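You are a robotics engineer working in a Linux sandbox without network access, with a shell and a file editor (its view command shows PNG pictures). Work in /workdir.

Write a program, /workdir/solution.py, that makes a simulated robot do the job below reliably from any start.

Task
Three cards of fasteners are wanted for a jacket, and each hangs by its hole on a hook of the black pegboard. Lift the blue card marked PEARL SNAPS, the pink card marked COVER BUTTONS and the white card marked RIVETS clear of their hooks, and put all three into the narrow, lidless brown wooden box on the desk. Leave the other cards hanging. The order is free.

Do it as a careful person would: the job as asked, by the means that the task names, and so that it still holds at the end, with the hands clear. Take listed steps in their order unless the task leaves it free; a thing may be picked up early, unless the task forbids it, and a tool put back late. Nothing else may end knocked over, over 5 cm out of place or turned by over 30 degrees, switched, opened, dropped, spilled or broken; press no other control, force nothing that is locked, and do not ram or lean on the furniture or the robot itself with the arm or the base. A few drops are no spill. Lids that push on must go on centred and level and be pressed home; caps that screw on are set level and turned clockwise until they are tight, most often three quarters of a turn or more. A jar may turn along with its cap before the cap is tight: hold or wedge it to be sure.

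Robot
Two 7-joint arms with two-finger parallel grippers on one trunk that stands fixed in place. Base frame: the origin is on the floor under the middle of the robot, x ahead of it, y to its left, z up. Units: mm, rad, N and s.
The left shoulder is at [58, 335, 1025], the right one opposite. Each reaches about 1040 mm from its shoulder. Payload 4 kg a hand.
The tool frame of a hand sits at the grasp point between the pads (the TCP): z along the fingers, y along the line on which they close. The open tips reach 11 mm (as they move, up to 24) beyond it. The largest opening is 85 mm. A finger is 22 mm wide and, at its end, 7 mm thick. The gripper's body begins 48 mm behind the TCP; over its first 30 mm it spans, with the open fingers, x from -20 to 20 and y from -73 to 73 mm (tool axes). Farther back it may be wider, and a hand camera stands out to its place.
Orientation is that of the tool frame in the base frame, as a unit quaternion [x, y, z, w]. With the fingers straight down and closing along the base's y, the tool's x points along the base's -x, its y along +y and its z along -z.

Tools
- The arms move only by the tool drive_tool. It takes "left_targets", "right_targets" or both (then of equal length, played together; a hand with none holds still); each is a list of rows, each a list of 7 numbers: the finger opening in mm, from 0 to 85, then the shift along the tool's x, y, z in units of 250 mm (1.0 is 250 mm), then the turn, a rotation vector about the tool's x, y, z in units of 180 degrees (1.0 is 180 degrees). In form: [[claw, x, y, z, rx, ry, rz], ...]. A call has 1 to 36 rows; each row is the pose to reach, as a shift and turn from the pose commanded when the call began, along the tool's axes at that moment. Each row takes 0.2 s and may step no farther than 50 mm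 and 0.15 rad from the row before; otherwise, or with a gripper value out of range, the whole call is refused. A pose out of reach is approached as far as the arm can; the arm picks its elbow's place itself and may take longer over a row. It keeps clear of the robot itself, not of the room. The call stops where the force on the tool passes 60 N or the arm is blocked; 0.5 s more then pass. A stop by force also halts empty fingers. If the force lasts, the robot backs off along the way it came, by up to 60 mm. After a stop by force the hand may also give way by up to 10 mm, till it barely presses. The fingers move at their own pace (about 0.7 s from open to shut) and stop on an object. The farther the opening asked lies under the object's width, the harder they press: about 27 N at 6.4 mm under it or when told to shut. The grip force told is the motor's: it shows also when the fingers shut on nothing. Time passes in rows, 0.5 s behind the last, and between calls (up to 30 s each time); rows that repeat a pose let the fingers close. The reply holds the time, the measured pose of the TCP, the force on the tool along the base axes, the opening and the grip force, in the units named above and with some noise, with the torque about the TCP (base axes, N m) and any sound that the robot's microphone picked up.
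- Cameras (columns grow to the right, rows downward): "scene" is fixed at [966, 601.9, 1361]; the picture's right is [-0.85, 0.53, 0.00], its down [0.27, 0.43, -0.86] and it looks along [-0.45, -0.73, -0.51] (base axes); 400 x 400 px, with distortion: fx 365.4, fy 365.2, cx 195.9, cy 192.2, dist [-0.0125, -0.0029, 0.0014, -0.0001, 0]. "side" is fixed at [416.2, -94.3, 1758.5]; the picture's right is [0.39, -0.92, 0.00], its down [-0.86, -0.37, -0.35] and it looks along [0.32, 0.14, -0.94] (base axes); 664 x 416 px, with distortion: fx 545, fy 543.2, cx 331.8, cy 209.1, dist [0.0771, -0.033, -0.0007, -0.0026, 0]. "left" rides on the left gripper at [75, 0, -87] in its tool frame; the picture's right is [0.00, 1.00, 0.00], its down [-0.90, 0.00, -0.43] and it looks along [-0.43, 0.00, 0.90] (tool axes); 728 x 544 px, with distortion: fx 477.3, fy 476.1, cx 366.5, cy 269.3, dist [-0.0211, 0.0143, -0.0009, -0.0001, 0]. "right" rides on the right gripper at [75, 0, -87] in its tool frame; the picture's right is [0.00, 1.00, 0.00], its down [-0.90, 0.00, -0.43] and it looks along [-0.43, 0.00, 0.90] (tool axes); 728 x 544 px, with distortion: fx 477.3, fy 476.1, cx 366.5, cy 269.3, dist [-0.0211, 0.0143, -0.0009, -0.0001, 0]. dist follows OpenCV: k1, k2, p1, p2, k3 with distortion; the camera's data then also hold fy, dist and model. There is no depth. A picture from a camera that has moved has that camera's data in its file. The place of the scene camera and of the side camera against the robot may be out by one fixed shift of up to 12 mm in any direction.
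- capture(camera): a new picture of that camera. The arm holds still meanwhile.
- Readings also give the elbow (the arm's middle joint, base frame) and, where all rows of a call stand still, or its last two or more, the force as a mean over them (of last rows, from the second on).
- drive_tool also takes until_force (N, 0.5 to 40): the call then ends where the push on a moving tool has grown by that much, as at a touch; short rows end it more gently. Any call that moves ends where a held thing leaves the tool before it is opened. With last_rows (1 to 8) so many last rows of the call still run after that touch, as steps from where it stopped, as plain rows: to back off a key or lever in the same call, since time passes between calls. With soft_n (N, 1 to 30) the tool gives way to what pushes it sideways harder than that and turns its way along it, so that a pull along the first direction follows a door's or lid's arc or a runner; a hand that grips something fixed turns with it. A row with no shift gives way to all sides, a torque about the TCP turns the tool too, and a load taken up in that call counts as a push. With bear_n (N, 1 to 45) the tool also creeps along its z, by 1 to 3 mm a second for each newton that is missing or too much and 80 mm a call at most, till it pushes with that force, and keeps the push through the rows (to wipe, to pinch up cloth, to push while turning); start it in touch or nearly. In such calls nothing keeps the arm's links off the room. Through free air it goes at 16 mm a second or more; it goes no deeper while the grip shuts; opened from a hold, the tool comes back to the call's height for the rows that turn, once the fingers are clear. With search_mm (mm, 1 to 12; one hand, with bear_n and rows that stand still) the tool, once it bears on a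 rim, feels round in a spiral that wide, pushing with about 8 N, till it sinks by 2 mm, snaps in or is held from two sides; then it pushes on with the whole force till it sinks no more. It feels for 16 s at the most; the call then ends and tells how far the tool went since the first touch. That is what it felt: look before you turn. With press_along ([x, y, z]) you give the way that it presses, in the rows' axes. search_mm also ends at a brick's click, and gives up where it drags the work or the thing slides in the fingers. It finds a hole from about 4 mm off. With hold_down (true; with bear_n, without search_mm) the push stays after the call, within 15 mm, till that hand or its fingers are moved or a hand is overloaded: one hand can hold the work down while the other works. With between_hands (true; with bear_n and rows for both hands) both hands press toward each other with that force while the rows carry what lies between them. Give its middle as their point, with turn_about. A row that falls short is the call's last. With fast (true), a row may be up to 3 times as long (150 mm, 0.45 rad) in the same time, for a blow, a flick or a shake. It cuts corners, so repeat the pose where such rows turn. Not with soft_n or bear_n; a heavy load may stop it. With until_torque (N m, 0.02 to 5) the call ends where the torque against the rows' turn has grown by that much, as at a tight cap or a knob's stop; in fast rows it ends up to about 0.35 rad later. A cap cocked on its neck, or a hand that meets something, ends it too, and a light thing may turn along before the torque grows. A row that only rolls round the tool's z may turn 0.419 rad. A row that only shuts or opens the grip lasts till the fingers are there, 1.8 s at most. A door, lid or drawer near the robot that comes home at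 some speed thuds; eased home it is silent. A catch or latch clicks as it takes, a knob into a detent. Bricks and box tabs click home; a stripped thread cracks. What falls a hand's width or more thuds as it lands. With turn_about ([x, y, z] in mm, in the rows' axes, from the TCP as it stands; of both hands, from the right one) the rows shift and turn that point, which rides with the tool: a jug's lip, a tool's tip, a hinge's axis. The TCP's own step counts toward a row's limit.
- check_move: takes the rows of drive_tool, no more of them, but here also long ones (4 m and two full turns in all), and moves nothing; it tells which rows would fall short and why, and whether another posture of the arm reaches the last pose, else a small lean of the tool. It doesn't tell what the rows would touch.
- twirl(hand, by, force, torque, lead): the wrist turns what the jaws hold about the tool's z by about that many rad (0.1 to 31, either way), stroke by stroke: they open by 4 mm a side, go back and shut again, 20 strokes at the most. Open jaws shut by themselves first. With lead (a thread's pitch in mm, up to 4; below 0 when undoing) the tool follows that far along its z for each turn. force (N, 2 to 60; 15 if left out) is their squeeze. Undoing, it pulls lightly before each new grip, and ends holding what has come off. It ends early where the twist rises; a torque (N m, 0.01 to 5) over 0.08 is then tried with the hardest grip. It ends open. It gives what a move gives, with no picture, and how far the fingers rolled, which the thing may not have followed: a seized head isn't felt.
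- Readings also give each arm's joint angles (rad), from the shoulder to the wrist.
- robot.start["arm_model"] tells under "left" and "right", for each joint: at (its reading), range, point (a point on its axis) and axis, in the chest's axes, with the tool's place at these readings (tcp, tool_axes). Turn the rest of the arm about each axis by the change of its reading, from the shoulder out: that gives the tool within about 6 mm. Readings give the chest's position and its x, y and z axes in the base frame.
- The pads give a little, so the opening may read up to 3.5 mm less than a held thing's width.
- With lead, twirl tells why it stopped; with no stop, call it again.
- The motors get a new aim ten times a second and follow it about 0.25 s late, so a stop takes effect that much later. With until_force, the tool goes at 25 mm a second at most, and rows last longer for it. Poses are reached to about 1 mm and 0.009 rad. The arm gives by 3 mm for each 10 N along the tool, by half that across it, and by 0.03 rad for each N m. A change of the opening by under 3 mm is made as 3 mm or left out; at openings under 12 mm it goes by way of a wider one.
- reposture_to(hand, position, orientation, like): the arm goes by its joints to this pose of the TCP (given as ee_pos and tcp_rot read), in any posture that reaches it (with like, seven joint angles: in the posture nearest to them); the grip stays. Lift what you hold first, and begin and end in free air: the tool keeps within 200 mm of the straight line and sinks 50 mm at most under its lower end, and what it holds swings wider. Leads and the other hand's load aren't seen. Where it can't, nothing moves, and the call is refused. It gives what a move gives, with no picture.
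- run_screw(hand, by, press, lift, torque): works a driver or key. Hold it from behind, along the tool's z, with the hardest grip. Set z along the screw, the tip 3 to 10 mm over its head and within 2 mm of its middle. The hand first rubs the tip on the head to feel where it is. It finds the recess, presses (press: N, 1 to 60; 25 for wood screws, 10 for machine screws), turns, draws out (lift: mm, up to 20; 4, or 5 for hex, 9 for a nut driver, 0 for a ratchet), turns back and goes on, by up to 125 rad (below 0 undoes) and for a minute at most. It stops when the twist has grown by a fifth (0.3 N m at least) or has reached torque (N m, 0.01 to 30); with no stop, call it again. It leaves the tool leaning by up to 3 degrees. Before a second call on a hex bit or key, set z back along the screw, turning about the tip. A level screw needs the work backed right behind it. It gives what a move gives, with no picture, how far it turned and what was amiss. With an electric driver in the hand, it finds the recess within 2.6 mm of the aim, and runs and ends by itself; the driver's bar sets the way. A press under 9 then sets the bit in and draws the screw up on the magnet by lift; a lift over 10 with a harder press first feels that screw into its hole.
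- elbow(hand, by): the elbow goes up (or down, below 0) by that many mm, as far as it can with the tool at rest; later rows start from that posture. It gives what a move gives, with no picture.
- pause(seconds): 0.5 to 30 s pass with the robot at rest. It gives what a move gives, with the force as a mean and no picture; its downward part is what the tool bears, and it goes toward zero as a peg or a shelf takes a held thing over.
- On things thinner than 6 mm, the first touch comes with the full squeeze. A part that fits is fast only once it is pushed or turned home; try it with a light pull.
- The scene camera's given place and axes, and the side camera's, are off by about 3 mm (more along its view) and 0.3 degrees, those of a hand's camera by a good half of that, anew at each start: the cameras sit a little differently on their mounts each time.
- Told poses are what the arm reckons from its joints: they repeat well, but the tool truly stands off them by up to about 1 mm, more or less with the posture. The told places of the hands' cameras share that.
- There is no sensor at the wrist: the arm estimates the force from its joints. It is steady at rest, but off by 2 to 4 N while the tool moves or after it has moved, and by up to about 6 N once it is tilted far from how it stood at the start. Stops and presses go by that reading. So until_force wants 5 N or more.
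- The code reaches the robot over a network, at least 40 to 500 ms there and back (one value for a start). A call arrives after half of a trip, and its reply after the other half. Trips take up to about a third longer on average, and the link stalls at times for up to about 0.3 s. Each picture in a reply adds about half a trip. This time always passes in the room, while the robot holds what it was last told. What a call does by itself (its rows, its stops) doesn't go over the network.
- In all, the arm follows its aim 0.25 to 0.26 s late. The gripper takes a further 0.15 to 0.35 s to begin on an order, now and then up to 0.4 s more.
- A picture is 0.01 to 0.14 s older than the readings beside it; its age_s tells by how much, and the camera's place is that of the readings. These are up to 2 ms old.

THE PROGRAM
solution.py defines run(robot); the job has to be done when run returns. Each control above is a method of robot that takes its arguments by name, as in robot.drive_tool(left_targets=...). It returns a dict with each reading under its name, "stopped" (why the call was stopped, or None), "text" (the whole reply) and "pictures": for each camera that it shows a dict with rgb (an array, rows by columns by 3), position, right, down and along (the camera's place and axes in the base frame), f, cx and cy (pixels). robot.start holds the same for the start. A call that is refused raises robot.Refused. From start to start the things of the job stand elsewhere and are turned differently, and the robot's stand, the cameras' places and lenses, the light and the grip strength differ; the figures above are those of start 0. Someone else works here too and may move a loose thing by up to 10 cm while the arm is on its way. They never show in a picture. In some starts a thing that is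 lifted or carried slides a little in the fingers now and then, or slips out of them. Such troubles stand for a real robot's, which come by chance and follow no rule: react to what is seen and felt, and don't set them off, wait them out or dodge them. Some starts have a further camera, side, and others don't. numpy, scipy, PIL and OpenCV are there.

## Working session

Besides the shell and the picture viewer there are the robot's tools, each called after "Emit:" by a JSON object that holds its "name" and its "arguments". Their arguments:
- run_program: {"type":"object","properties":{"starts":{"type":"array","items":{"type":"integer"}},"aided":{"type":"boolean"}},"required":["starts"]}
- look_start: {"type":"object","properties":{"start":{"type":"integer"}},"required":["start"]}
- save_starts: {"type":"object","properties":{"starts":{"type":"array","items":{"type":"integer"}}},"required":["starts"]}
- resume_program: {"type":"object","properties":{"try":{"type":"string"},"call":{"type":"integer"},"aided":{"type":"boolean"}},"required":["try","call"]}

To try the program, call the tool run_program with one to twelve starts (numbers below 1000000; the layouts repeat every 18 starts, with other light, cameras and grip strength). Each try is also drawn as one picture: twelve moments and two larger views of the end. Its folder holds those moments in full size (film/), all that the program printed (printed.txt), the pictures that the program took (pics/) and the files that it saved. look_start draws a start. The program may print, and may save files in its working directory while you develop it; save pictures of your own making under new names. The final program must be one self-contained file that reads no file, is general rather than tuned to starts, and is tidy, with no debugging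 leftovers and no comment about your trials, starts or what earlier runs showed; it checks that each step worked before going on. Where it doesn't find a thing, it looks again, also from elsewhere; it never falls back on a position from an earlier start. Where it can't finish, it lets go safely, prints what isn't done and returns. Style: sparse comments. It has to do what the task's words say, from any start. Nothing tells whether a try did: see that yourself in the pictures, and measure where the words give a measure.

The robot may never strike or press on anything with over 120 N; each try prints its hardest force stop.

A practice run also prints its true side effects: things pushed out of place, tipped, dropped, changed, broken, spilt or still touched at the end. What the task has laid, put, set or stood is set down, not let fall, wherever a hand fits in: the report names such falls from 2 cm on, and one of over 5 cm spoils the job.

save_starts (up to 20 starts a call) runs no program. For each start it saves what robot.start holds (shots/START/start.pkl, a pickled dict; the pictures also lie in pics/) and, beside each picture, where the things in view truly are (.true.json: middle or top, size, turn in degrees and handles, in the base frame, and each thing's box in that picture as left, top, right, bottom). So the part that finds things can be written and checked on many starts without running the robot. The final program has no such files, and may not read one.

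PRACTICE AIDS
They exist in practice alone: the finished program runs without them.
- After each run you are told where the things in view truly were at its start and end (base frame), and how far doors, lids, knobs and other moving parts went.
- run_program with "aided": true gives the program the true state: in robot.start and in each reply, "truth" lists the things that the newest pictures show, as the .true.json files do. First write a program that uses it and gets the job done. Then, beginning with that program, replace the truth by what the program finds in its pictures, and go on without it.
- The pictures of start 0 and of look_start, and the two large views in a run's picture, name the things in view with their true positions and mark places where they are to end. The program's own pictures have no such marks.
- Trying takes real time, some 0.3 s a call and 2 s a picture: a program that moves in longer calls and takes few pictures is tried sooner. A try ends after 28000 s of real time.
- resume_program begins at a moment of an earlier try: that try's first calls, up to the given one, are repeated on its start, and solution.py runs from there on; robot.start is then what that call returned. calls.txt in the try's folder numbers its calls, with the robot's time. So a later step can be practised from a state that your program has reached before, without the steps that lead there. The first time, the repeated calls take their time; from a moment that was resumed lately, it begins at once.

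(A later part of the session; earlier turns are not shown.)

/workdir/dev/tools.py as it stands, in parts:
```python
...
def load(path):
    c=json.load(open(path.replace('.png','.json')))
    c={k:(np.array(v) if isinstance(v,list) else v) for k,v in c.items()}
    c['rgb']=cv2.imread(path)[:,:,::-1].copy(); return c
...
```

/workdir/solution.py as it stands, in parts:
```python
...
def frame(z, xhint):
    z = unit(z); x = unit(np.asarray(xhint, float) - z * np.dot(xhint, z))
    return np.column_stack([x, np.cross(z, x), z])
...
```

```bash
cd /workdir; cat > dev/mont.py <<'E'
import sys,cv2,numpy as np
def mont(fs,cols=2,w=560,out='/workdir/dev/v.png'):
    ims=[]
    for f in fs:
        im=cv2.imread(f) if isinstance(f,str) else f
        h=int(w*.75); s=min(w/im.shape[1],h/im.shape[0]); im=cv2.resize(im,None,fx=s,fy=s,interpolation=cv2.INTER_AREA)
        t=np.zeros((h,w,3),np.uint8); t[:im.shape[0],:im.shape[1]]=im[:h,:w]
        if isinstance(f,str): cv2.putText(t,'/'.join(f.split('/')[-3::2])[:-4],(3,14),0,.45,(0,255,0),1)
        ims.append(t)
    while len(ims)%cols: ims.append(np.zeros_like(ims[0]))
    cv2.imwrite(out,np.vstack([np.hstack(ims[i:i+cols]) for i in range(0,len(ims),cols)]))
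if __name__=='__main__': mont(sys.argv[3:],int(sys.argv[1]),int(sys.argv[2]))
E
python3 dev/mont.py 2 560 $(ls runs/006_start5/pics/0[12]*.png)
```

```text
(no output)
```

View /workdir/dev/v.png

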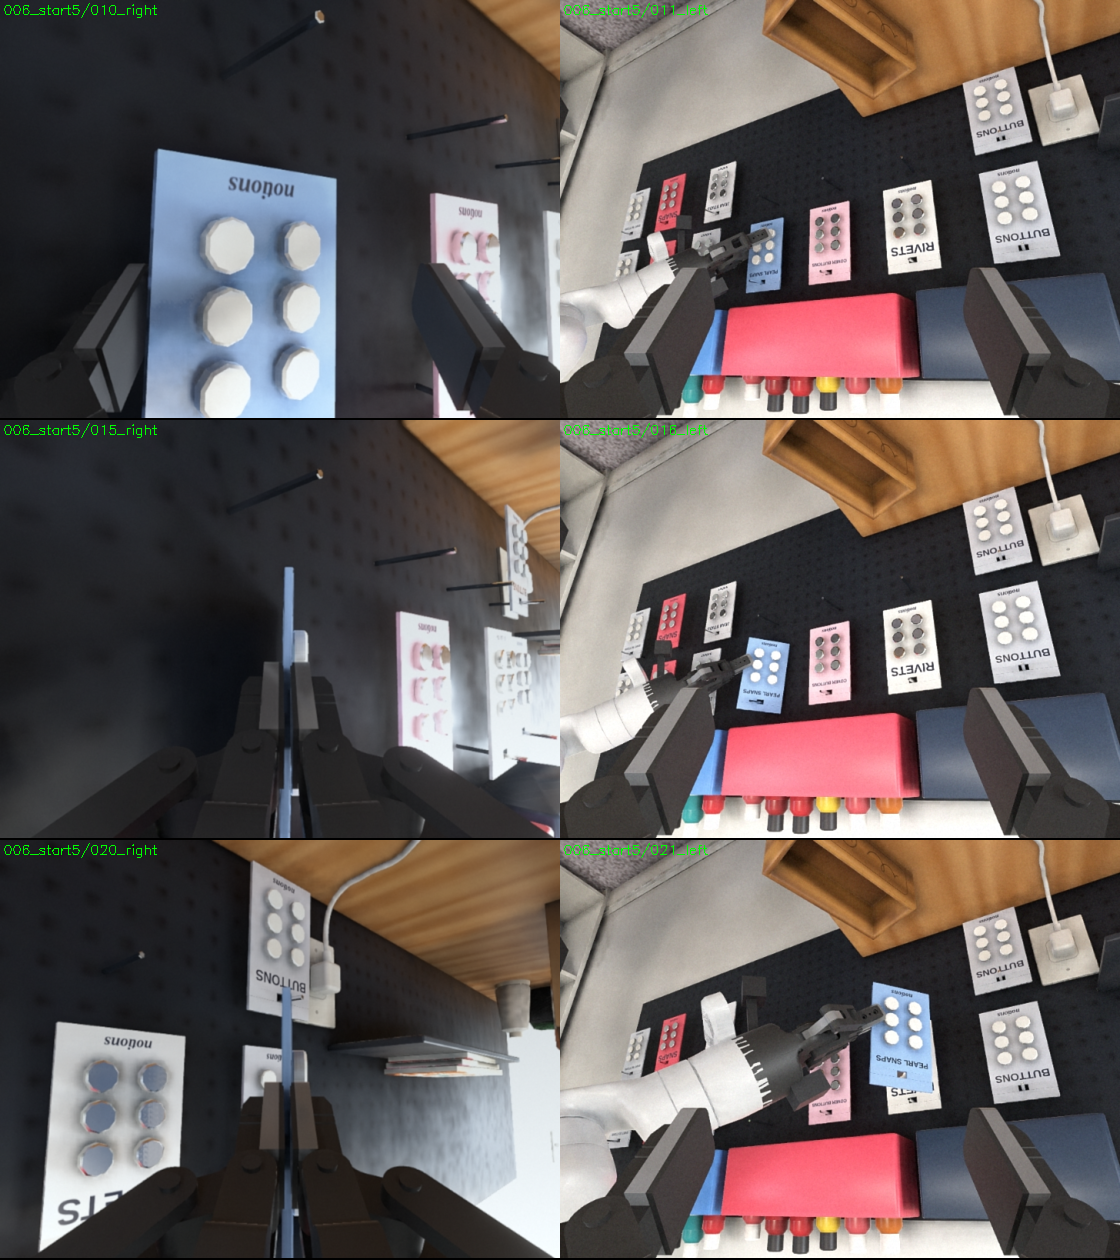

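```bash
cd /workdir; mkdir -p src; cat > src/a_head.py <<'E'
"""Takes three cards off a pegboard by their faces and lays them in a wooden box.

The right hand does the work. The left hand holds its camera over the desk and watches.
Units are mm and rad; names that end in _deg, and arguments of turn(), are degrees.
"""
import math
from dataclasses import dataclass

import cv2
import numpy as np
from scipy.ndimage import map_coordinates
from scipy.optimize import least_squares
from scipy.spatial.transform import Rotation

WANTED = {"PEARL SNAPS": "blue", "COVER BUTTONS": "pink", "RIVETS": "white"}

CARD = np.array([37.5, 65.0, 1.5])      # half sizes: across, up, through
HOLE_UP = 50.0                          # from a card's middle to the hook it hangs on
HOOK_LENGTH, HOOK_RISE, HOOK_PITCH = 60.0, 0.07, 140.0
BOX = np.array([95.0, 42.5, 33.5])      # half sizes
WALL = 8.0
UP = np.array([0.0, 0.0, 1.0])


class Trouble(Exception):
    """A step did not work."""


# ---------------------------------------------------------------- geometry

def unit(v):
    v = np.asarray(v, float)
    return v / np.linalg.norm(v)


def turn(axis, deg):
    return Rotation.from_rotvec(unit(axis) * math.radians(deg)).as_matrix()


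def rotvec(R):
    return Rotation.from_matrix(R).as_rotvec()


def axes(z, x_hint):
    z = unit(z)
    x = unit(x_hint - z * np.dot(x_hint, z))
    return np.column_stack([x, np.cross(z, x), z])


def wrap(a):
    return (a + math.pi) % (2 * math.pi) - math.pi


@dataclass
class Pose:
    p: np.ndarray
    R: np.ndarray

    def __matmul__(self, other):
        return Pose(self.p + self.R @ other.p, self.R @ other.R)

    def inverse(self):
        return Pose(-self.R.T @ self.p, self.R.T)

    def shifted(self, by):
        return Pose(self.p + by, self.R)

    def to_world(self, points):
        return np.asarray(points, float) @ self.R.T + self.p

    def to_local(self, points):
        return (np.asarray(points, float) - self.p) @ self.R

    def blend(self, other, t):
        part = Rotation.from_rotvec(rotvec(self.R.T @ other.R) * t).as_matrix()
        return Pose(self.p + (other.p - self.p) * t, self.R @ part)

    def apart(self, other):
        return np.linalg.norm(other.p - self.p), np.linalg.norm(rotvec(self.R.T @ other.R))


def steps(start, poses, mm, rad):
    out = []
    for pose in poses:
        far, angle = start.apart(pose)
        n = max(1, math.ceil(far / mm), math.ceil(angle / rad))
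        out += [start.blend(pose, i / n) for i in range(1, n + 1)]
        start = pose
    return out


HAND_CAMERA = Pose(np.array([75.0, 0.0, -87.0]), axes([-0.431, 0, 0.9025], np.array([0.0, 1, 0])))


def aiming(eye, target, top):
    """The tool pose that puts its camera at eye, facing target, with top upward in the picture."""
    along = unit(np.asarray(target, float) - eye)
    return Pose(np.asarray(eye, float), axes(along, np.cross(along, top))) @ HAND_CAMERA.inverse()


E
cat > src/b_robot.py <<'E'
# ---------------------------------------------------------------- the robot

def tip_reach(gap):
    """How far the finger tips stand beyond the TCP at this opening."""
    return math.sqrt(57.5 ** 2 - (gap / 2 - 5.7) ** 2) - 32.9


def beads(a, b, radius, step=8.0):
    a, b = np.array(a, float), np.array(b, float)
    n = int(np.linalg.norm(b - a) / step) + 2
    return np.column_stack([np.linspace(a, b, n), np.full(n, radius)])


def hand_balls(gap):
    """The gripper, its camera and the wrist as balls (x, y, z, radius) in the tool frame."""
    h, tip, t = gap / 2, tip_reach(gap), gap / 85
    knuckle = (55.5 + 6.6 * math.sin(t * math.pi / 2), -64 - 24 * t)
    parts = [beads([0, -20, -72], [0, 20, -72], 20), beads([0, 0, -118], [0, 0, -310], 39, 16),
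             beads([81, 0, -99], [81, 0, -100], 21), beads([40, 0, -122], [70, 0, -105], 7)]
    for s in (-1, 1):
        for x in (-7.5, 7.5):
            joint, outer = [x, s * (h + 25), tip - 50], [x, s * knuckle[0], knuckle[1]]
            parts += [beads([x, s * (h + 3.5), tip - 3.5], [x, s * (h + 3.5), tip - 34], 3.6, 6),
                      beads([x, s * (h + 8.5), tip - 10], [x, s * (h + 8.5), tip - 34], 3.6, 6),
                      beads([x, s * (h + 7.5), tip - 41], joint, 7, 6), beads(joint, outer, 7, 6),
                      beads(outer, [x, s * 31, -86], 8),
                      beads([1.75 * x, s * (h + 7.5), tip - 44], [1.75 * x, s * 13, -77], 6.5)]
        parts += [beads([-43, 7 * s, -90], [-43, 7 * s, -110], 15),
                  beads([58 + 10 * s, -35, -151], [58 + 10 * s, 35, -151], 15, 14)]
    return np.vstack(parts)


def card_balls(pose):
    corners = CARD * [[-1, -1, 0], [1, -1, 0], [1, 1, 0], [-1, 1, 0]]
    return carried(np.vstack([beads(corners[i - 1], corners[i], 1.5, 12) for i in range(4)]), pose)


def carried(balls, pose):
    return np.column_stack([pose.to_world(balls[:, :3]), balls[:, 3]])


def clearance(balls, blocks):
    """The least distance between balls and blocks, each block a (pose, half sizes)."""
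    least = 500.0
    for pose, half in blocks:
        d = np.abs(pose.to_local(balls[:, :3])) - half
        far = np.linalg.norm(np.maximum(d, 0), axis=1) + np.minimum(d.max(axis=1), 0)
        least = min(least, (far - balls[:, 3]).min())
    return least


class Arm:
    """One arm: its readings, its postures and its moves."""

    SWIVEL = 0.3    # the elbow's lean from straight up, outward

    def __init__(self, robot, side):
        self.robot, self.side = robot, side
        start = robot.start
        model = start["arm_model"][side]
        points = np.array(model["point"]) + start["chest position"]
        self.shoulder = np.array([points[0][0], points[0][1], points[1][2]])
        self.upper = np.linalg.norm(points[3] - points[1])
        self.fore = np.linalg.norm(points[5] - points[3])
        self.wrist = np.linalg.norm(np.array(model["tcp"]) - model["point"][5])
        self.limits = np.array(model["range"])
        self.mirror = 1 if side == "left" else -1
        self.held = None
        self.read(start)
        self.aim, self.opening = self.pose, min(85.0, self.gap)

    def read(self, reply):
        def value(name):
            return np.array(reply[f"{self.side}_{name}"], float)
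        self.pose = Pose(value("ee_pos"), Rotation.from_quat(value("tcp_rot")).as_matrix())
        self.gap, self.grip = float(value("finger_gap")), float(value("finger_force"))
        self.joints, self.elbow, self.force = value("joint angles"), value("elbow"), value("ft_force")

    def posture(self, pose, swivel):
        """Joint angles, elbow and wrist for a tool pose, or None out of reach."""
        wrist = pose.p - self.wrist * pose.R[:, 2]
        far = np.linalg.norm(wrist - self.shoulder)
        if not self.upper - self.fore + 5 < far < self.upper + self.fore - 5:
            return None
        ring = axes(wrist - self.shoulder, UP)
        along = (self.upper ** 2 - self.fore ** 2 + far ** 2) / (2 * far)
        out = math.sqrt(self.upper ** 2 - along ** 2)
        arm = ring @ [out * math.cos(swivel), -self.mirror * out * math.sin(swivel), along]
        elbow, R, angles = self.shoulder + arm, np.eye(3), []
        for link in (arm, wrist - elbow, pose.R[:, 2]):
            x, y, z = R.T @ unit(link)
            pair = [math.atan2(y, x), math.acos(min(1.0, max(-1.0, z)))]
            R = R @ Rotation.from_euler("ZY", pair).as_matrix()
            angles += pair
        x, y, _ = -R.T @ pose.R[:, 0]
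        m = self.mirror
        return np.array(angles + [math.atan2(y, x)]) * [-m, 1, m, 1, m, 1, m], elbow, wrist

    def swivel(self):
        ring = axes(self.pose.p - self.wrist * self.pose.R[:, 2] - self.shoulder, UP)
        x, y, _ = (self.elbow - self.shoulder) @ ring
        return math.atan2(-self.mirror * y, x)

    def slack(self, joints):
        """How far the joints are from their ends, and the elbow and the wrist from straight."""
        room = np.minimum(joints - self.limits[:, 0], self.limits[:, 1] - joints)
        return min(room.min(), joints[3] - 0.3, joints[5] - 0.1)

    def rehearse(self, path, blocks, gap=None, joints=None):
        """The least joint slack and the least clearance along a path."""
        hand = hand_balls(self.opening if gap is None else gap)
        if self.held is not None:
            hand = np.vstack([hand, card_balls(self.held)])
        slack, balls = math.inf, []
        for pose in path:
            found = self.posture(pose, self.SWIVEL)
            if found is None:
                return -1.0, -1.0
            angles, elbow, wrist = found
            if joints is not None:
                angles[[4, 6]] = (joints + wrap(angles - joints))[[4, 6]]
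            joints = angles
            slack = min(slack, self.slack(joints))
            balls += [carried(hand, pose), beads(self.shoulder, elbow, 60, 50), beads(elbow, wrist, 55, 50)]
        return slack, clearance(np.vstack(balls), blocks)

    def rows(self, path, gaps):
        back = self.aim.inverse()
        moves = [back @ pose for pose in path]
        return [[float(gap), *map(float, m.p / 250), *map(float, rotvec(m.R) / math.pi)]
                for m, gap in zip(moves, gaps)]

    def play(self, path, gaps, **options):
        """Drives through the rows; False if the arm was stopped or fell short."""
        while path:
            n = 1
            while n < min(36, len(path)) and self.aim.apart(path[n])[1] < 2.8:
                n += 1
            reply = self.robot.drive_tool(**{f"{self.side}_targets": self.rows(path[:n], gaps[:n])}, **options)
            self.read(reply)
            self.aim, self.opening = path[n - 1], gaps[n - 1]
            far, angle = self.pose.apart(self.aim)
            trace(self.side, reply["t"], self.pose.p, "off %.1f %.3f" % (far, angle), self.joints, "sw %.2f" % self.swivel(), self.force, self.gap, self.grip, reply["stopped"] or "")  # DEBUG
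            if reply["stopped"] or "out of reach" in reply["text"] or far > 8 or angle > 0.08:
                trace(reply["text"])  # DEBUG
                self.aim = self.pose
                return False
            path, gaps = path[n:], gaps[n:]
        return True

    def move(self, *poses, mm=40.0, rad=0.13, gap=None, settle=0, **options):
        path = steps(self.aim, poses, mm, rad)
        path += path[-1:] * settle
        return self.play(path, [self.opening if gap is None else gap] * len(path), **options)

    def fingers(self, gap):
        return self.move(self.aim, gap=gap)

    def routes(self, goal, hubs):
        """Paths to goal: straight or by a hub, with the tool swung either way round the vertical."""
        start = self.aim
        quat = Rotation.from_matrix(goal.R @ start.R.T).as_quat()
        yaw = math.degrees(wrap(2 * math.atan2(quat[2], quat[3])))
        for swing in (yaw, yaw - math.copysign(360, yaw)):
            tilt = Pose(start.p, turn(UP, -swing) @ goal.R)
            for via, (begin, end) in [([], (0, 1))] + [(v, span) for v in hubs for span in ((0, 1), (0.3, 1), (0, 0.7))]:
                corners = np.array([start.p, *via, goal.p])
                legs = np.cumsum([0.0, *(np.linalg.norm(np.diff(corners, axis=0), axis=1) + 1e-3)])
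                angle = math.hypot(math.radians(swing), start.apart(tilt)[1]) / (end - begin)
                path = []
                for t in np.linspace(0, 1, math.ceil(max(legs[-1] / 45, angle / 0.13)) + 1)[1:]:
                    s = min(1.0, max(0.0, (t - begin) / (end - begin)))
                    p = np.array([np.interp(t * legs[-1], legs, c) for c in corners.T])
                    path.append(Pose(p, turn(UP, swing * s) @ start.blend(tilt, s).R))
                yield steps(start, path, 48, 0.145)

    def route(self, goal, blocks, hubs):
        """The shortest path to goal that the joints allow and that keeps clear of blocks."""
        ends = [self.rehearse([pose], blocks) for pose in (self.aim, goal)]
        need_slack = min(0.15, *(slack - 0.05 for slack, _ in ends))
        need_room = min(30.0, *(room - 4 for _, room in ends))
        if ends[1][0] < 0.02 or ends[1][1] < 5:
            return None
        for path in sorted(self.routes(goal, hubs), key=len):
            slack, room = self.rehearse(path, blocks, joints=self.joints)
            if slack >= need_slack and room >= need_room:
                return path
        return None

    def travel(self, goal, blocks, hubs):
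        for _ in range(3):
            path = self.route(goal, blocks, hubs)
            if path is None:
                break
            if self.play(path, [self.opening] * len(path)):
                return True
            if self.held is not None and not self.holds():
                break
        return False

    def holds(self):
        return 1.2 < self.gap < 7 and self.grip > 8


E
cat > src/t_mech.py <<'E'
def trace(*a):
    with np.printoptions(precision=2, suppress=True, linewidth=200):
        print(*a)

def block(frame, lo, hi):
    lo, hi = np.array(lo, float), np.array(hi, float)
    return Pose(frame.to_world((lo + hi) / 2), frame.R), (hi - lo) / 2

def run(robot):
    R, L = Arm(robot, 'right'), Arm(robot, 'left')
    U = unit([-1, -1, 0]); N = unit([-1, 1, 0])
    def B(u, n, z): return u * U + n * N + z * UP
    ORIG = [B(-250.3,-737,0),B(-199.4,-737,0),B(-249.6,-787,0),B(-200.1,-787,0),B(-200.1,-686.8,0)]
    cards = [np.array(t['centre']) for t in robot.start['truth'] if t['name'] == 'notions card' and t['centre'][2] > 1000]
    o = min(ORIG, key=lambda o: -sum(np.linalg.norm(c - (o + B(140 * i, n, 1011))) < 3 for c in cards for i, n in ((0, 28.5), (-1, 36.3), (-2, 44.7))))
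    board = Pose(o, np.column_stack([U, UP, N]))
    blocks = [block(board, [-2000, 0, -500], [2000, 2500, 62]), block(board, [-900, 1108, 0], [240, 1285, 83]), block(board, [-2000, 0, 0], [-190, 760, 700])]
    state = {}
    def shot(cam, tag=''):
        r = robot.capture(camera=cam)
        for t in r.get('truth', []):
            if t['name'] == 'carved oak box': state['box'] = Pose(np.array(t['centre']), turn(UP, t['yaw']))
            if t['name'] == 'notions card' and (t['yaw'], t['tilt']) != (-135, 2):
                state['card'] = t
                trace('    ', tag, 'board', board.to_local(t['centre']), 'box', state['box'].to_local(t['centre']), 'tool', R.pose.to_local(t['centre']), t['yaw'], t['tilt'], t['foot_top_z'])
    t = [t for t in robot.start['truth'] if t['name'] == 'carved oak box'][0]; state['box'] = Pose(np.array(t['centre']), turn(UP, t['yaw']))
    hubs = [[np.array([280, -330, 1150.])], [np.array([480, -100, 1080.])], [np.array([250, -400, 1150.]), np.array([450, -100, 1100.])]]
    assert L.travel(aiming(np.array([570, 330, 1330.]), [720, -40, 830], UP), [], [])
    shot('left')
    def grasp_axes(th, beta=32):
        w = -U * math.cos(math.radians(th)) - N * math.sin(math.radians(th))
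        return axes(w * math.cos(math.radians(beta)) - UP * math.sin(math.radians(beta)), -UP), w
    bp = state['box'].p
    for eye in (bp + [-190, -30, 340], bp + [-150, -110, 340]):
        assert R.travel(aiming(eye, bp, -UP), blocks, hubs)
        shot('right')
    for eye in (o + B(-150, 330, 1020), o + B(-20, 290, 1020)):
        assert R.travel(aiming(eye, o + B(-130, 30, 985), -UP), blocks, hubs)
        shot('right')
    side = None
    for k, (card, n0, th, phi, nh, ov, deep) in enumerate([(0, 28.5, 52, 47, 40, 15, 26), (-1, 36.3, 40, 36, 39, 18, 24), (-2, 44.7, 38, 34, 46, 20, 24)]):
        zg = 987
        def open_pose(th, ov, side):
            R0, w0 = grasp_axes(th); y = R0[:, 1] * np.sign(R0[:, 1] @ N)
            return Pose(o + B(140 * card + 37.5, n0 - 0.8, zg) + y * (42.5 - side) + w0 * ov - R0[:, 2] * tip_reach(85), R0)
        a = open_pose(th + 8, -25, 5)
        assert R.travel(a.shifted(B(-30, 75, 10)), blocks, hubs)
        shot('right')
        R.move(a, mm=20)
        R.move(open_pose(th + 6, 5, 5), open_pose(th, ov, 2), mm=8, rad=0.04)
        shot('right', 'pre')
        R1, w1 = grasp_axes(phi)
        end = Pose(o + B(140 * card, nh, zg) - w1 * (37.5 - deep) - R1[:, 2] * 24.3, R1)
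        ts = np.linspace(0, 1, 19)[1:]
        R.play([R.aim.blend(end, t) for t in ts] + [end], [85 - 76 * t for t in ts] + [9])
        shot('right', 'caged')
        R.fingers(0)
        shot('right', 'closed')
        R.move(end.shifted(B(0, 3, 1.5)), end.shifted(B(0, 72 - nh, 3.5)), mm=4)
        R.move(end.shifted(B(-30, 130 - nh, 4)), mm=30)
        show = Pose(np.array([state['box'].p[0] - 40, state['box'].p[1], 990]), grasp_axes(45)[0])
        assert R.travel(show, blocks, hubs)
        shot('right'); shot('left', 'held')
        c = R.pose.to_local(state['card']['centre']); c[1] = 0
        R.held = Pose(c, R1.T @ np.column_stack([-w1, UP, np.cross(-w1, UP)]))
        box = state['box']; best = None; al = math.radians(20)
        walls = [block(box, [-95, 34.5, -33.5], [95, 42.5, 33.5]), block(box, [-95, -42.5, -33.5], [95, -34.5, 33.5]),
                 block(box, [87, -42.5, -33.5], [95, 42.5, 33.5]), block(box, [-95, -42.5, -33.5], [-87, 42.5, 33.5])]
        for e2 in (box.R[:, 0], -box.R[:, 0]):
            for s in (box.R[:, 1], -box.R[:, 1]):
                if side is not None and s @ side < 0: continue
                e1 = UP * math.cos(al) + s * math.sin(al)
                goal = Pose(box.p + UP * (-25.5 + 4 + 3.5 * k) - s * 28 + 37.5 * e1, np.column_stack([e1, e2, np.cross(e1, e2)])) @ R.held.inverse()
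                above = goal.shifted(e1 * 75 + UP * 25)
                slack, room = R.rehearse([above, goal], blocks[:2])
                path = R.route(above, blocks + walls, hubs) if slack > 0.05 else None
                trace('option', e2, s, slack, room, clearance(carried(hand_balls(12), goal), walls), path and len(path))
                if path and (best is None or len(path) - 10 * min(slack, .5) < best[0]): best = len(path) - 10 * min(slack, .5), goal, above, e1, s, path
        _, goal, above, e1, side, path = best
        R.play(path, [0] * len(path))
        shot('right')
        R.move(goal.shifted(e1 * 70), goal.shifted(e1 * 8), mm=12)
        R.move(goal, mm=3)
        shot('right', 'down')
        R.held = None
        R.fingers(12)
        shot('right', 'open')
        R.move(goal.shifted(e1 * 35), mm=4)
        R.move(goal.shifted(e1 * 90 + 70 * UP), mm=25, gap=85)
        shot('right', 'away'); shot('left', 'away')
E
cat src/a_head.py src/b_robot.py src/t_mech.py > solution.py
cat > dev/fake.py <<'E'
# kinematic stand-in for the robot, to shake out planning errors offline
import pickle, json, glob, sys, numpy as np, math, time
from scipy.spatial.transform import Rotation
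S={}; exec(open('/workdir/solution.py').read(),S)
class Fake:
    class Refused(Exception): pass
    def __init__(s,i):
        s.start=pickle.load(open(f'/workdir/shots/{i}/start.pkl','rb'))
        s.start['truth']=[t for f in glob.glob(f'/workdir/shots/{i}/pics/*.true.json') for t in json.load(open(f))['things']]
        s.st=dict(s.start); s.arms={k:S['Arm'](s,k) for k in ('left','right')}; s.rows=0
    def drive_tool(s,left_targets=None,right_targets=None,**kw):
        k='left' if left_targets else 'right'; rows=np.array(left_targets or right_targets); a=s.arms[k]
        assert len(rows)<=36
        prev=base=a.aim
        for r in rows:
            p=base@S['Pose'](r[1:4]*250,Rotation.from_rotvec(r[4:]*math.pi).as_matrix())
            d,an=prev.apart(p); assert d<=50 and an<=.15,(d,an); prev=p
            q,e,w=a.posture(p,.3); q[[4,6]]=(a.joints+S['wrap'](q-a.joints))[[4,6]]; a.joints=q
        a.aim=p; s.st['t']+=.2*len(rows)+.5; g=max(3,rows[-1][0])
        s.st.update({k+'_ee_pos':p.p,k+'_tcp_rot':Rotation.from_matrix(p.R).as_quat(),k+'_joint angles':q,k+'_elbow':e,k+'_finger_gap':g,k+'_finger_force':25 if g==3 else 0})
        return dict(s.st)
    def capture(s,camera):
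        p=s.arms['right'].aim
        return {'truth':[dict(name='notions card',centre=p.to_world([-26,0,23]),yaw=0,tilt=0,foot_top_z=0)]}
if __name__=='__main__':
    for i in map(int,sys.argv[2:]):
        out=[]
        if sys.argv[1]=='q': S['trace']=lambda *a: out.append(a)
        f=Fake(i); t=time.time()
        try: S['run'](f); print(i,'ok',round(f.st['t']),round(time.time()-t,1), [(round(a[3],2),round(a[4]),round(a[5],1),a[6]) for a in out if a[0]=='option'][:4])
        except Exception as e:
            import traceback; print(i,'FAIL',traceback.format_exc().splitlines()[-5:], out[-4:])
E
python3 dev/fake.py q 0 1 2 3 5 10 13
```

```text
0 FAIL ['  File "/workdir/dev/fake.py", line 30, in <module>', "    try: S['run'](f); print(i,'ok',round(f.st['t']),round(time.time()-t,1), [(round(a[3],2),round(a[4]),round(a[5],1),a[6]) for a in out if a[0]=='option'][:4])", '         ~~~~~~~~^^^', '  File "<string>", line 332, in run', 'AssertionError'] []
1 FAIL ['  File "/workdir/dev/fake.py", line 30, in <module>', "    try: S['run'](f); print(i,'ok',round(f.st['t']),round(time.time()-t,1), [(round(a[3],2),round(a[4]),round(a[5],1),a[6]) for a in out if a[0]=='option'][:4])", '         ~~~~~~~~^^^', '  File "<string>", line 332, in run', 'AssertionError'] []
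2 FAIL ['  File "/workdir/dev/fake.py", line 30, in <module>', "    try: S['run'](f); print(i,'ok',round(f.st['t']),round(time.time()-t,1), [(round(a[3],2),round(a[4]),round(a[5],1),a[6]) for a in out if a[0]=='option'][:4])", '         ~~~~~~~~^^^', '  File "<string>", line 332, in run', 'AssertionError'] []
3 FAIL ['  File "/workdir/dev/fake.py", line 30, in <module>', "    try: S['run'](f); print(i,'ok',round(f.st['t']),round(time.time()-t,1), [(round(a[3],2),round(a[4]),round(a[5],1),a[6]) for a in out if a[0]=='option'][:4])", '         ~~~~~~~~^^^', '  File "<string>", line 332, in run', 'AssertionError'] []
5 FAIL ['  File "/workdir/dev/fake.py", line 30, in <module>', "    try: S['run'](f); print(i,'ok',round(f.st['t']),round(time.time()-t,1), [(round(a[3],2),round(a[4]),round(a[5],1),a[6]) for a in out if a[0]=='option'][:4])", '         ~~~~~~~~^^^', '  File "<string>", line 332, in run', 'AssertionError'] []
10 FAIL ['  File "/workdir/dev/fake.py", line 30, in <module>', "    try: S['run'](f); print(i,'ok',round(f.st['t']),round(time.time()-t,1), [(round(a[3],2),round(a[4]),round(a[5],1),a[6]) for a in out if a[0]=='option'][:4])", '         ~~~~~~~~^^^', '  File "<string>", line 339, in run', 'AssertionError'] [('left', 4.1, array([ 587.11910011,  287.77288638, 1224.55898669]), 'off 0.0 0.000', array([-0.83991171,  0.44816257, -0.59105761,  1.33688708, -0.88829654,
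        1.39759969,  1.64524614]), 'sw 0.30', array([0., 0., 0.]), 85.0, 0.0, ''), ('    ', '', 'board', array([ 419.31020895, 1055.4       ,  100.17963286]), 'box', array([-688.72200488,    8.76812409,  262.4       ]), 'tool', array([-26.,   0.,  23.]), 0, 0, 0)]
13 FAIL ['  File "/workdir/dev/fake.py", line 30, in <module>', "    try: S['run'](f); print(i,'ok',round(f.st['t']),round(time.time()-t,1), [(round(a[3],2),round(a[4]),round(a[5],1),a[6]) for a in out if a[0]=='option'][:4])", '         ~~~~~~~~^^^', '  File "<string>", line 332, in run', 'AssertionError'] []
```

```bash
cd /workdir; sed -i 's/\[720, -40, 830\], UP)/[720, -40, 830], -UP)/' src/t_mech.py; cat src/a_head.py src/b_robot.py src/t_mech.py > solution.py; cat > /tmp/t.py <<'E'
import sys; sys.path.insert(0,'/workdir/dev')
from fake import *
np.set_printoptions(precision=2,suppress=True,linewidth=170)
globals().update(S)
for i in (0,1):
  f=Fake(i)
  for k in ('left','right'):
    a=f.arms[k]; print(k,a.joints,a.swivel(),a.posture(a.pose,a.swivel())[0],a.posture(a.pose,.3)[0],a.upper,a.fore,a.wrist)
  a=f.arms['left']; g=aiming(np.array([570, 330, 1330.]), [720, -40, 830], -UP); print(g.p,a.posture(g,.3),a.rehearse([g],[]))
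  for p in a.routes(g,[]): print(len(p),a.rehearse(p,[],joints=a.joints))
E
python3 /tmp/t.py
```

```text
left [-0.42  0.28 -0.69  1.51  0.18  1.41  2.86] 0.2569180470520144 [-0.48  0.28 -0.77  1.53  0.19  1.41  2.84] [-0.55  0.29 -0.87  1.53  0.23  1.42  2.81] 420.82520124156065 314.44346073658454 309.50008077543373
right [-0.02  0.35 -0.68  1.5   0.22  1.37  2.47] 0.2933521936301182 [-0.06  0.34 -0.74  1.52  0.23  1.37  2.45] [-0.07  0.35 -0.75  1.52  0.24  1.37  2.44] 420.7579470431902 314.3473397374312 309.50046849722213
[ 604.84  244.05 1262.23] None (-1.0, -1.0)
10 (-1.0, -1.0)
40 (-1.0, -1.0)
left [ 0.15  0.3  -0.47  1.25  0.13  1.62  2.55] 0.20870628451352308 [ 0.1   0.29 -0.53  1.26  0.15  1.62  2.53] [-0.02  0.32 -0.73  1.26  0.21  1.64  2.47] 420.83066665821775 314.3597143401171 309.50003231017604
right [-0.71  0.07  0.14  1.52 -0.01  1.55 -2.29] 0.004853839049427689 [-0.87  0.07 -0.04  1.52  0.    1.55 -2.31] [-1.91  0.2  -1.31  1.52  0.19  1.57 -2.54] 420.7958293519555 314.4429519006588 309.50016155084637
[ 604.84  244.05 1262.23] None (-1.0, -1.0)
10 (-1.0, -1.0)
40 (-1.0, -1.0)
```

```bash
cd /workdir; sed -i 's/\[570, 330, 1330.\]/[520, 330, 1270.]/' src/t_mech.py; cat src/a_head.py src/b_robot.py src/t_mech.py > solution.py; python3 dev/fake.py q $(seq 0 17) 2>&1 | cut -c1-400
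```

```text
0 FAIL ['  File "/workdir/dev/fake.py", line 30, in <module>', "    try: S['run'](f); print(i,'ok',round(f.st['t']),round(time.time()-t,1), [(round(a[3],2),round(a[4]),round(a[5],1),a[6]) for a in out if a[0]=='option'][:4])", '         ~~~~~~~~^^^', '  File "<string>", line 332, in run', 'AssertionError'] []
1 FAIL ['  File "/workdir/dev/fake.py", line 30, in <module>', "    try: S['run'](f); print(i,'ok',round(f.st['t']),round(time.time()-t,1), [(round(a[3],2),round(a[4]),round(a[5],1),a[6]) for a in out if a[0]=='option'][:4])", '         ~~~~~~~~^^^', '  File "<string>", line 332, in run', 'AssertionError'] []
2 FAIL ['  File "/workdir/dev/fake.py", line 30, in <module>', "    try: S['run'](f); print(i,'ok',round(f.st['t']),round(time.time()-t,1), [(round(a[3],2),round(a[4]),round(a[5],1),a[6]) for a in out if a[0]=='option'][:4])", '         ~~~~~~~~^^^', '  File "<string>", line 332, in run', 'AssertionError'] []
3 FAIL ['  File "/workdir/dev/fake.py", line 30, in <module>', "    try: S['run'](f); print(i,'ok',round(f.st['t']),round(time.time()-t,1), [(round(a[3],2),round(a[4]),round(a[5],1),a[6]) for a in out if a[0]=='option'][:4])", '         ~~~~~~~~^^^', '  File "<string>", line 332, in run', 'AssertionError'] []
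4 FAIL ['  File "/workdir/dev/fake.py", line 30, in <module>', "    try: S['run'](f); print(i,'ok',round(f.st['t']),round(time.time()-t,1), [(round(a[3],2),round(a[4]),round(a[5],1),a[6]) for a in out if a[0]=='option'][:4])", '         ~~~~~~~~^^^', '  File "<string>", line 332, in run', 'AssertionError'] []
5 FAIL ['  File "/workdir/dev/fake.py", line 30, in <module>', "    try: S['run'](f); print(i,'ok',round(f.st['t']),round(time.time()-t,1), [(round(a[3],2),round(a[4]),round(a[5],1),a[6]) for a in out if a[0]=='option'][:4])", '         ~~~~~~~~^^^', '  File "<string>", line 332, in run', 'AssertionError'] []
6 FAIL ['  File "/workdir/dev/fake.py", line 30, in <module>', "    try: S['run'](f); print(i,'ok',round(f.st['t']),round(time.time()-t,1), [(round(a[3],2),round(a[4]),round(a[5],1),a[6]) for a in out if a[0]=='option'][:4])", '         ~~~~~~~~^^^', '  File "<string>", line 332, in run', 'AssertionError'] []
7 FAIL ['  File "/workdir/dev/fake.py", line 30, in <module>', "    try: S['run'](f); print(i,'ok',round(f.st['t']),round(time.time()-t,1), [(round(a[3],2),round(a[4]),round(a[5],1),a[6]) for a in out if a[0]=='option'][:4])", '         ~~~~~~~~^^^', '  File "<string>", line 332, in run', 'AssertionError'] []
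8 FAIL ['  File "/workdir/dev/fake.py", line 30, in <module>', "    try: S['run'](f); print(i,'ok',round(f.st['t']),round(time.time()-t,1), [(round(a[3],2),round(a[4]),round(a[5],1),a[6]) for a in out if a[0]=='option'][:4])", '         ~~~~~~~~^^^', '  File "<string>", line 332, in run', 'AssertionError'] []
9 FAIL ['  File "/workdir/dev/fake.py", line 30, in <module>', "    try: S['run'](f); print(i,'ok',round(f.st['t']),round(time.time()-t,1), [(round(a[3],2),round(a[4]),round(a[5],1),a[6]) for a in out if a[0]=='option'][:4])", '         ~~~~~~~~^^^', '  File "<string>", line 332, in run', 'AssertionError'] []
10 FAIL ['  File "/workdir/dev/fake.py", line 30, in <module>', "    try: S['run'](f); print(i,'ok',round(f.st['t']),round(time.time()-t,1), [(round(a[3],2),round(a[4]),round(a[5],1),a[6]) for a in out if a[0]=='option'][:4])", '         ~~~~~~~~^^^', '  File "<string>", line 332, in run', 'AssertionError'] []
11 FAIL ['  File "/workdir/dev/fake.py", line 30, in <module>', "    try: S['run'](f); print(i,'ok',round(f.st['t']),round(time.time()-t,1), [(round(a[3],2),round(a[4]),round(a[5],1),a[6]) for a in out if a[0]=='option'][:4])", '         ~~~~~~~~^^^', '  File "<string>", line 332, in run', 'AssertionError'] []
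12 FAIL ['  File "/workdir/dev/fake.py", line 30, in <module>', "    try: S['run'](f); print(i,'ok',round(f.st['t']),round(time.time()-t,1), [(round(a[3],2),round(a[4]),round(a[5],1),a[6]) for a in out if a[0]=='option'][:4])", '         ~~~~~~~~^^^', '  File "<string>", line 332, in run', 'AssertionError'] []
13 FAIL ['  File "/workdir/dev/fake.py", line 30, in <module>', "    try: S['run'](f); print(i,'ok',round(f.st['t']),round(time.time()-t,1), [(round(a[3],2),round(a[4]),round(a[5],1),a[6]) for a in out if a[0]=='option'][:4])", '         ~~~~~~~~^^^', '  File "<string>", line 332, in run', 'AssertionError'] []
14 FAIL ['  File "/workdir/dev/fake.py", line 30, in <module>', "    try: S['run'](f); print(i,'ok',round(f.st['t']),round(time.time()-t,1), [(round(a[3],2),round(a[4]),round(a[5],1),a[6]) for a in out if a[0]=='option'][:4])", '         ~~~~~~~~^^^', '  File "<string>", line 332, in run', 'AssertionError'] []
15 FAIL ['  File "/workdir/dev/fake.py", line 30, in <module>', "    try: S['run'](f); print(i,'ok',round(f.st['t']),round(time.time()-t,1), [(round(a[3],2),round(a[4]),round(a[5],1),a[6]) for a in out if a[0]=='option'][:4])", '         ~~~~~~~~^^^', '  File "<string>", line 332, in run', 'AssertionError'] []
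16 FAIL ['  File "/workdir/dev/fake.py", line 30, in <module>', "    try: S['run'](f); print(i,'ok',round(f.st['t']),round(time.time()-t,1), [(round(a[3],2),round(a[4]),round(a[5],1),a[6]) for a in out if a[0]=='option'][:4])", '         ~~~~~~~~^^^', '  File "<string>", line 332, in run', 'AssertionError'] []
17 FAIL ['  File "/workdir/dev/fake.py", line 30, in <module>', "    try: S['run'](f); print(i,'ok',round(f.st['t']),round(time.time()-t,1), [(round(a[3],2),round(a[4]),round(a[5],1),a[6]) for a in out if a[0]=='option'][:4])", '         ~~~~~~~~^^^', '  File "<string>", line 332, in run', 'AssertionError'] []
```

```bash
cd /workdir; python3 - <<'E'
s=open('dev/fake.py').read()
s=s.replace("print(i,'FAIL',traceback.format_exc().splitlines()[-5:], out[-4:])","ln=traceback.extract_tb(e.__traceback__)[-1].lineno; print(i,'FAIL',repr(e),open('/workdir/solution.py').read().splitlines()[ln-1].strip()[:80],len(out))")
open('dev/fake.py','w').write(s)
E
cat > /tmp/t.py <<'E'
import sys; sys.path.insert(0,'/workdir/dev')
from fake import *
np.set_printoptions(precision=2,suppress=True,linewidth=170)
globals().update(S)
f=Fake(0);a=f.arms['left']
for eye in ([520,330,1270.],[560,300,1230.],[600,300,1200.]):
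  g=aiming(np.array(eye), [720, -40, 830], -UP); print(g.p,a.posture(g,.3),a.rehearse([g],[]))
  for p in a.routes(g,[]): print(len(p),a.rehearse(p,[],joints=a.joints))
print(np.array([a.posture(x,.3)[0] for x in p[::4]]))
E
python3 /tmp/t.py
```

```text
[ 566.79  243.44 1210.74] (array([-0.27,  0.42, -0.53,  0.89, -0.04,  1.68, -2.28]), array([ 224.89,  375.07, 1409.44]), array([ 520.87,  328.39, 1504.79])) (np.float64(0.3633441882767081), 500.0)
9 (np.float64(-0.953499048810805), 500.0)
41 (np.float64(-0.025611198282742276), 500.0)
[ 601.68  211.43 1169.89] (array([-0.15,  0.51, -0.47,  0.87, -0.01,  1.61, -2.26]), array([ 262.6 ,  361.38, 1392.41]), array([ 561.65,  296.5 , 1464.77])) (np.float64(0.43169902131876836), 500.0)
10 (np.float64(-0.9712296342299798), 500.0)
40 (np.float64(0.016278219772968505), 500.0)
[ 632.94  206.68 1141.69] (array([-0.12,  0.6 , -0.43,  0.8 , -0.04,  1.6 , -2.13]), array([ 297.43,  358.39, 1371.19]), array([ 599.86,  300.4 , 1434.8 ])) (np.float64(0.4383080510255799), 500.0)
10 (np.float64(-1.0957937688640822), 500.0)
39 (np.float64(-0.020919182853883278), 500.0)
[[-0.53  0.3  -0.86  1.52  0.23  1.42  2.67]
 [-0.43  0.32 -0.8   1.46  0.26  1.43  2.12]
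 [-0.29  0.36 -0.7   1.37  0.31  1.5   1.57]
 [-0.14  0.43 -0.59  1.23  0.33  1.61  1.05]
 [-0.03  0.52 -0.49  1.04  0.32  1.75  0.56]
 [ 0.02  0.63 -0.42  0.82  0.26  1.9   0.1 ]
 [ 0.04  0.73 -0.38  0.61  0.18  2.03 -0.38]
 [ 0.01  0.78 -0.36  0.49  0.06  2.06 -0.88]
 [-0.04  0.75 -0.37  0.54 -0.03  1.94 -1.38]
 [-0.1   0.65 -0.4   0.71 -0.06  1.72 -1.88]]
```

```bash
cd /workdir; python3 - <<'E'
s=open('src/b_robot.py').read()
a=s.index('    def routes('); b=s.index('    def route(self')
s=s[:a]+'''    def routes(self, goal, hubs):
        """Paths to goal: straight or by way of hubs, with the tool rolled either way round."""
        start = self.aim
        quat = Rotation.from_matrix(start.R.T @ goal.R).as_quat()
        roll = math.degrees(wrap(2 * math.atan2(quat[2], quat[3])))
        ways = [([], 0, 1)] + [(via, *span) for via in hubs for span in ((0, 1), (0.3, 1), (0, 0.7))]
        for spin in (roll, roll - math.copysign(360, roll)):
            tilted = Pose(start.p, goal.R @ turn(UP, -spin))
            for via, begin, end in ways:
                corners = np.array([start.p, *via, goal.p])
                legs = np.cumsum([0.0, *(np.linalg.norm(np.diff(corners, axis=0), axis=1) + 1e-3)])
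                angle = math.hypot(math.radians(spin), start.apart(tilted)[1]) / (end - begin)
                path = []
                for t in np.linspace(0, 1, math.ceil(max(legs[-1] / 45, angle / 0.135)) + 1)[1:]:
                    s = min(1.0, max(0.0, (t - begin) / (end - begin)))
                    p = np.array([np.interp(t * legs[-1], legs, c) for c in corners.T])
                    path.append(Pose(p, start.blend(tilted, s).R @ turn(UP, spin * s)))
                yield steps(start, path, 48, 0.145)

'''+s[b:]
open('src/b_robot.py','w').write(s)
E
cat src/a_head.py src/b_robot.py src/t_mech.py > solution.py; python3 dev/fake.py q $(seq 0 17) 2>&1 | sed 's/np.float64//g' | cut -c1-250
```

```text
0 FAIL AssertionError() assert R.travel(aiming(eye, bp, -UP), blocks, hubs) 3
1 FAIL AssertionError() assert R.travel(aiming(eye, bp, -UP), blocks, hubs) 3
2 FAIL AssertionError() assert R.travel(aiming(eye, bp, -UP), blocks, hubs) 3
3 ok 129 1.9 [(-1.0, -1, (7.9), None), ((0.03), -53, (7.9), None), (-1.0, -1, (7.9), None), ((0.71), 113, (7.9), 30)]
4 FAIL AssertionError() assert R.travel(aiming(eye, bp, -UP), blocks, hubs) 3
5 FAIL AssertionError() assert R.travel(aiming(eye, bp, -UP), blocks, hubs) 3
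6 FAIL AssertionError() assert R.travel(aiming(eye, bp, -UP), blocks, hubs) 3
7 FAIL AssertionError() assert R.travel(aiming(eye, bp, -UP), blocks, hubs) 3
8 FAIL AssertionError() assert R.travel(aiming(eye, bp, -UP), blocks, hubs) 5
9 FAIL AssertionError() assert R.travel(aiming(eye, bp, -UP), blocks, hubs) 3
10 FAIL AssertionError() assert R.travel(aiming(eye, bp, -UP), blocks, hubs) 3
11 FAIL AssertionError() assert R.travel(aiming(eye, bp, -UP), blocks, hubs) 3
12 FAIL AssertionError() assert R.travel(aiming(eye, bp, -UP), blocks, hubs) 3
13 FAIL AssertionError() assert R.travel(aiming(eye, bp, -UP), blocks, hubs) 3
14 FAIL AssertionError() assert R.travel(aiming(eye, bp, -UP), blocks, hubs) 3
15 FAIL AssertionError() assert R.travel(aiming(eye, bp, -UP), blocks, hubs) 3
16 FAIL AssertionError() assert R.travel(aiming(eye, bp, -UP), blocks, hubs) 3
17 FAIL AssertionError() assert R.travel(aiming(eye, bp, -UP), blocks, hubs) 3
```

```bash
cd /workdir; python3 - <<'E'
s=open('src/t_mech.py').read()
s=s.replace("""    for eye in (bp + [-190, -30, 340], bp + [-150, -110, 340]):
        assert R.travel(aiming(eye, bp, -UP), blocks, hubs)
""","""    back = unit((R.shoulder - bp) * [1, 1, 0]); left = np.cross(back, UP)
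    for eye in (bp + back * 110 + left * 45 + UP * 330, bp + back * 130 - left * 45 + UP * 330):
        assert R.travel(aiming(eye, bp + back * 30, -back), blocks, hubs)
""")
open('src/t_mech.py','w').write(s)
E
cat src/a_head.py src/b_robot.py src/t_mech.py > solution.py; python3 dev/fake.py q $(seq 0 17) 2>&1 | sed 's/np.float64//g' | cut -c1-250
```

```text
0 ok 118 1.6 [(-1.0, -1, (7.9), None), (-1.0, -1, (7.9), None), (-1.0, -1, (7.9), None), ((0.53), 141, (7.9), 29)]
1 ok 123 1.7 [(-1.0, -1, (7.9), None), ((0.75), -49, (7.9), None), (-1.0, -1, (7.9), None), ((0.54), 33, (7.9), 33)]
2 ok 106 1.4 [(-1.0, -1, (7.9), None), (-1.0, -1, (7.9), None), ((0.34), 40, (7.9), 18), (-1.0, -1, (7.9), None)]
3 ok 119 1.9 [(-1.0, -1, (7.9), None), ((0.03), -53, (7.9), None), (-1.0, -1, (7.9), None), ((0.71), 113, (7.9), 30)]
4 ok 123 1.9 [((0.32), 53, (7.9), 32), (-1.0, -1, (7.9), None), ((0.49), -44, (7.9), None), (-1.0, -1, (7.9), None)]
5 ok 119 1.9 [((0.48), 81, (7.9), 28), ((0.14), 83, (7.9), 25), (-1.0, -1, (7.9), None), (-1.0, -1, (7.9), None)]
6 ok 121 1.9 [((0.8), 62, (7.9), 30), (-1.0, -1, (7.9), None), ((-0.03), -92, (7.9), None), (-1.0, -1, (7.9), None)]
7 FAIL TypeError('cannot unpack non-iterable NoneType object') _, goal, above, e1, side, path = best 30
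8 ok 100 2.1 [((0.55), 142, (7.9), 31), (-1.0, -1, (7.9), None), ((0.78), 15, (7.9), 13), (-1.0, -1, (7.9), None)]
9 FAIL TypeError('cannot unpack non-iterable NoneType object') HOLE_UP = 50.0                          # from a card's middle to the hook it ha 68
10 ok 106 1.5 [(-1.0, -1, (7.9), None), (-1.0, -1, (7.9), None), ((0.24), -17, (7.9), 18), ((0.17), -137, (7.9), None)]
11 ok 120 1.9 [(-1.0, -1, (7.9), None), ((0.04), -96, (7.9), None), (-1.0, -1, (7.9), None), ((0.67), 74, (7.9), 29)]
12 ok 108 1.7 [((0.28), 13, (7.9), 24), ((0.63), 75, (7.9), 20), (-1.0, -1, (7.9), None), (-1.0, -1, (7.9), None)]
13 ok 103 1.6 [(-1.0, -1, (7.9), None), (-1.0, -1, (7.9), None), ((0.52), 63, (7.9), 14), (-1.0, -1, (7.9), None)]
14 ok 102 2.1 [(-1.0, -1, (7.9), None), ((0.76), 5, (7.9), 14), (-1.0, -1, (7.9), None), ((0.6), 103, (7.9), 33)]
15 ok 113 1.4 [((0.17), 24, (7.9), 26), ((0.55), 53, (7.9), 22), (-1.0, -1, (7.9), None), (-1.0, -1, (7.9), None)]
16 ok 118 1.5 [(-1.0, -1, (7.9), None), (-1.0, -1, (7.9), None), (-1.0, -1, (7.9), None), ((0.43), 55, (7.9), 28)]
17 ok 123 1.8 [((0.58), 17, (7.9), 32), (-1.0, -1, (7.9), None), ((0.65), -85, (7.9), None), (-1.0, -1, (7.9), None)]
```

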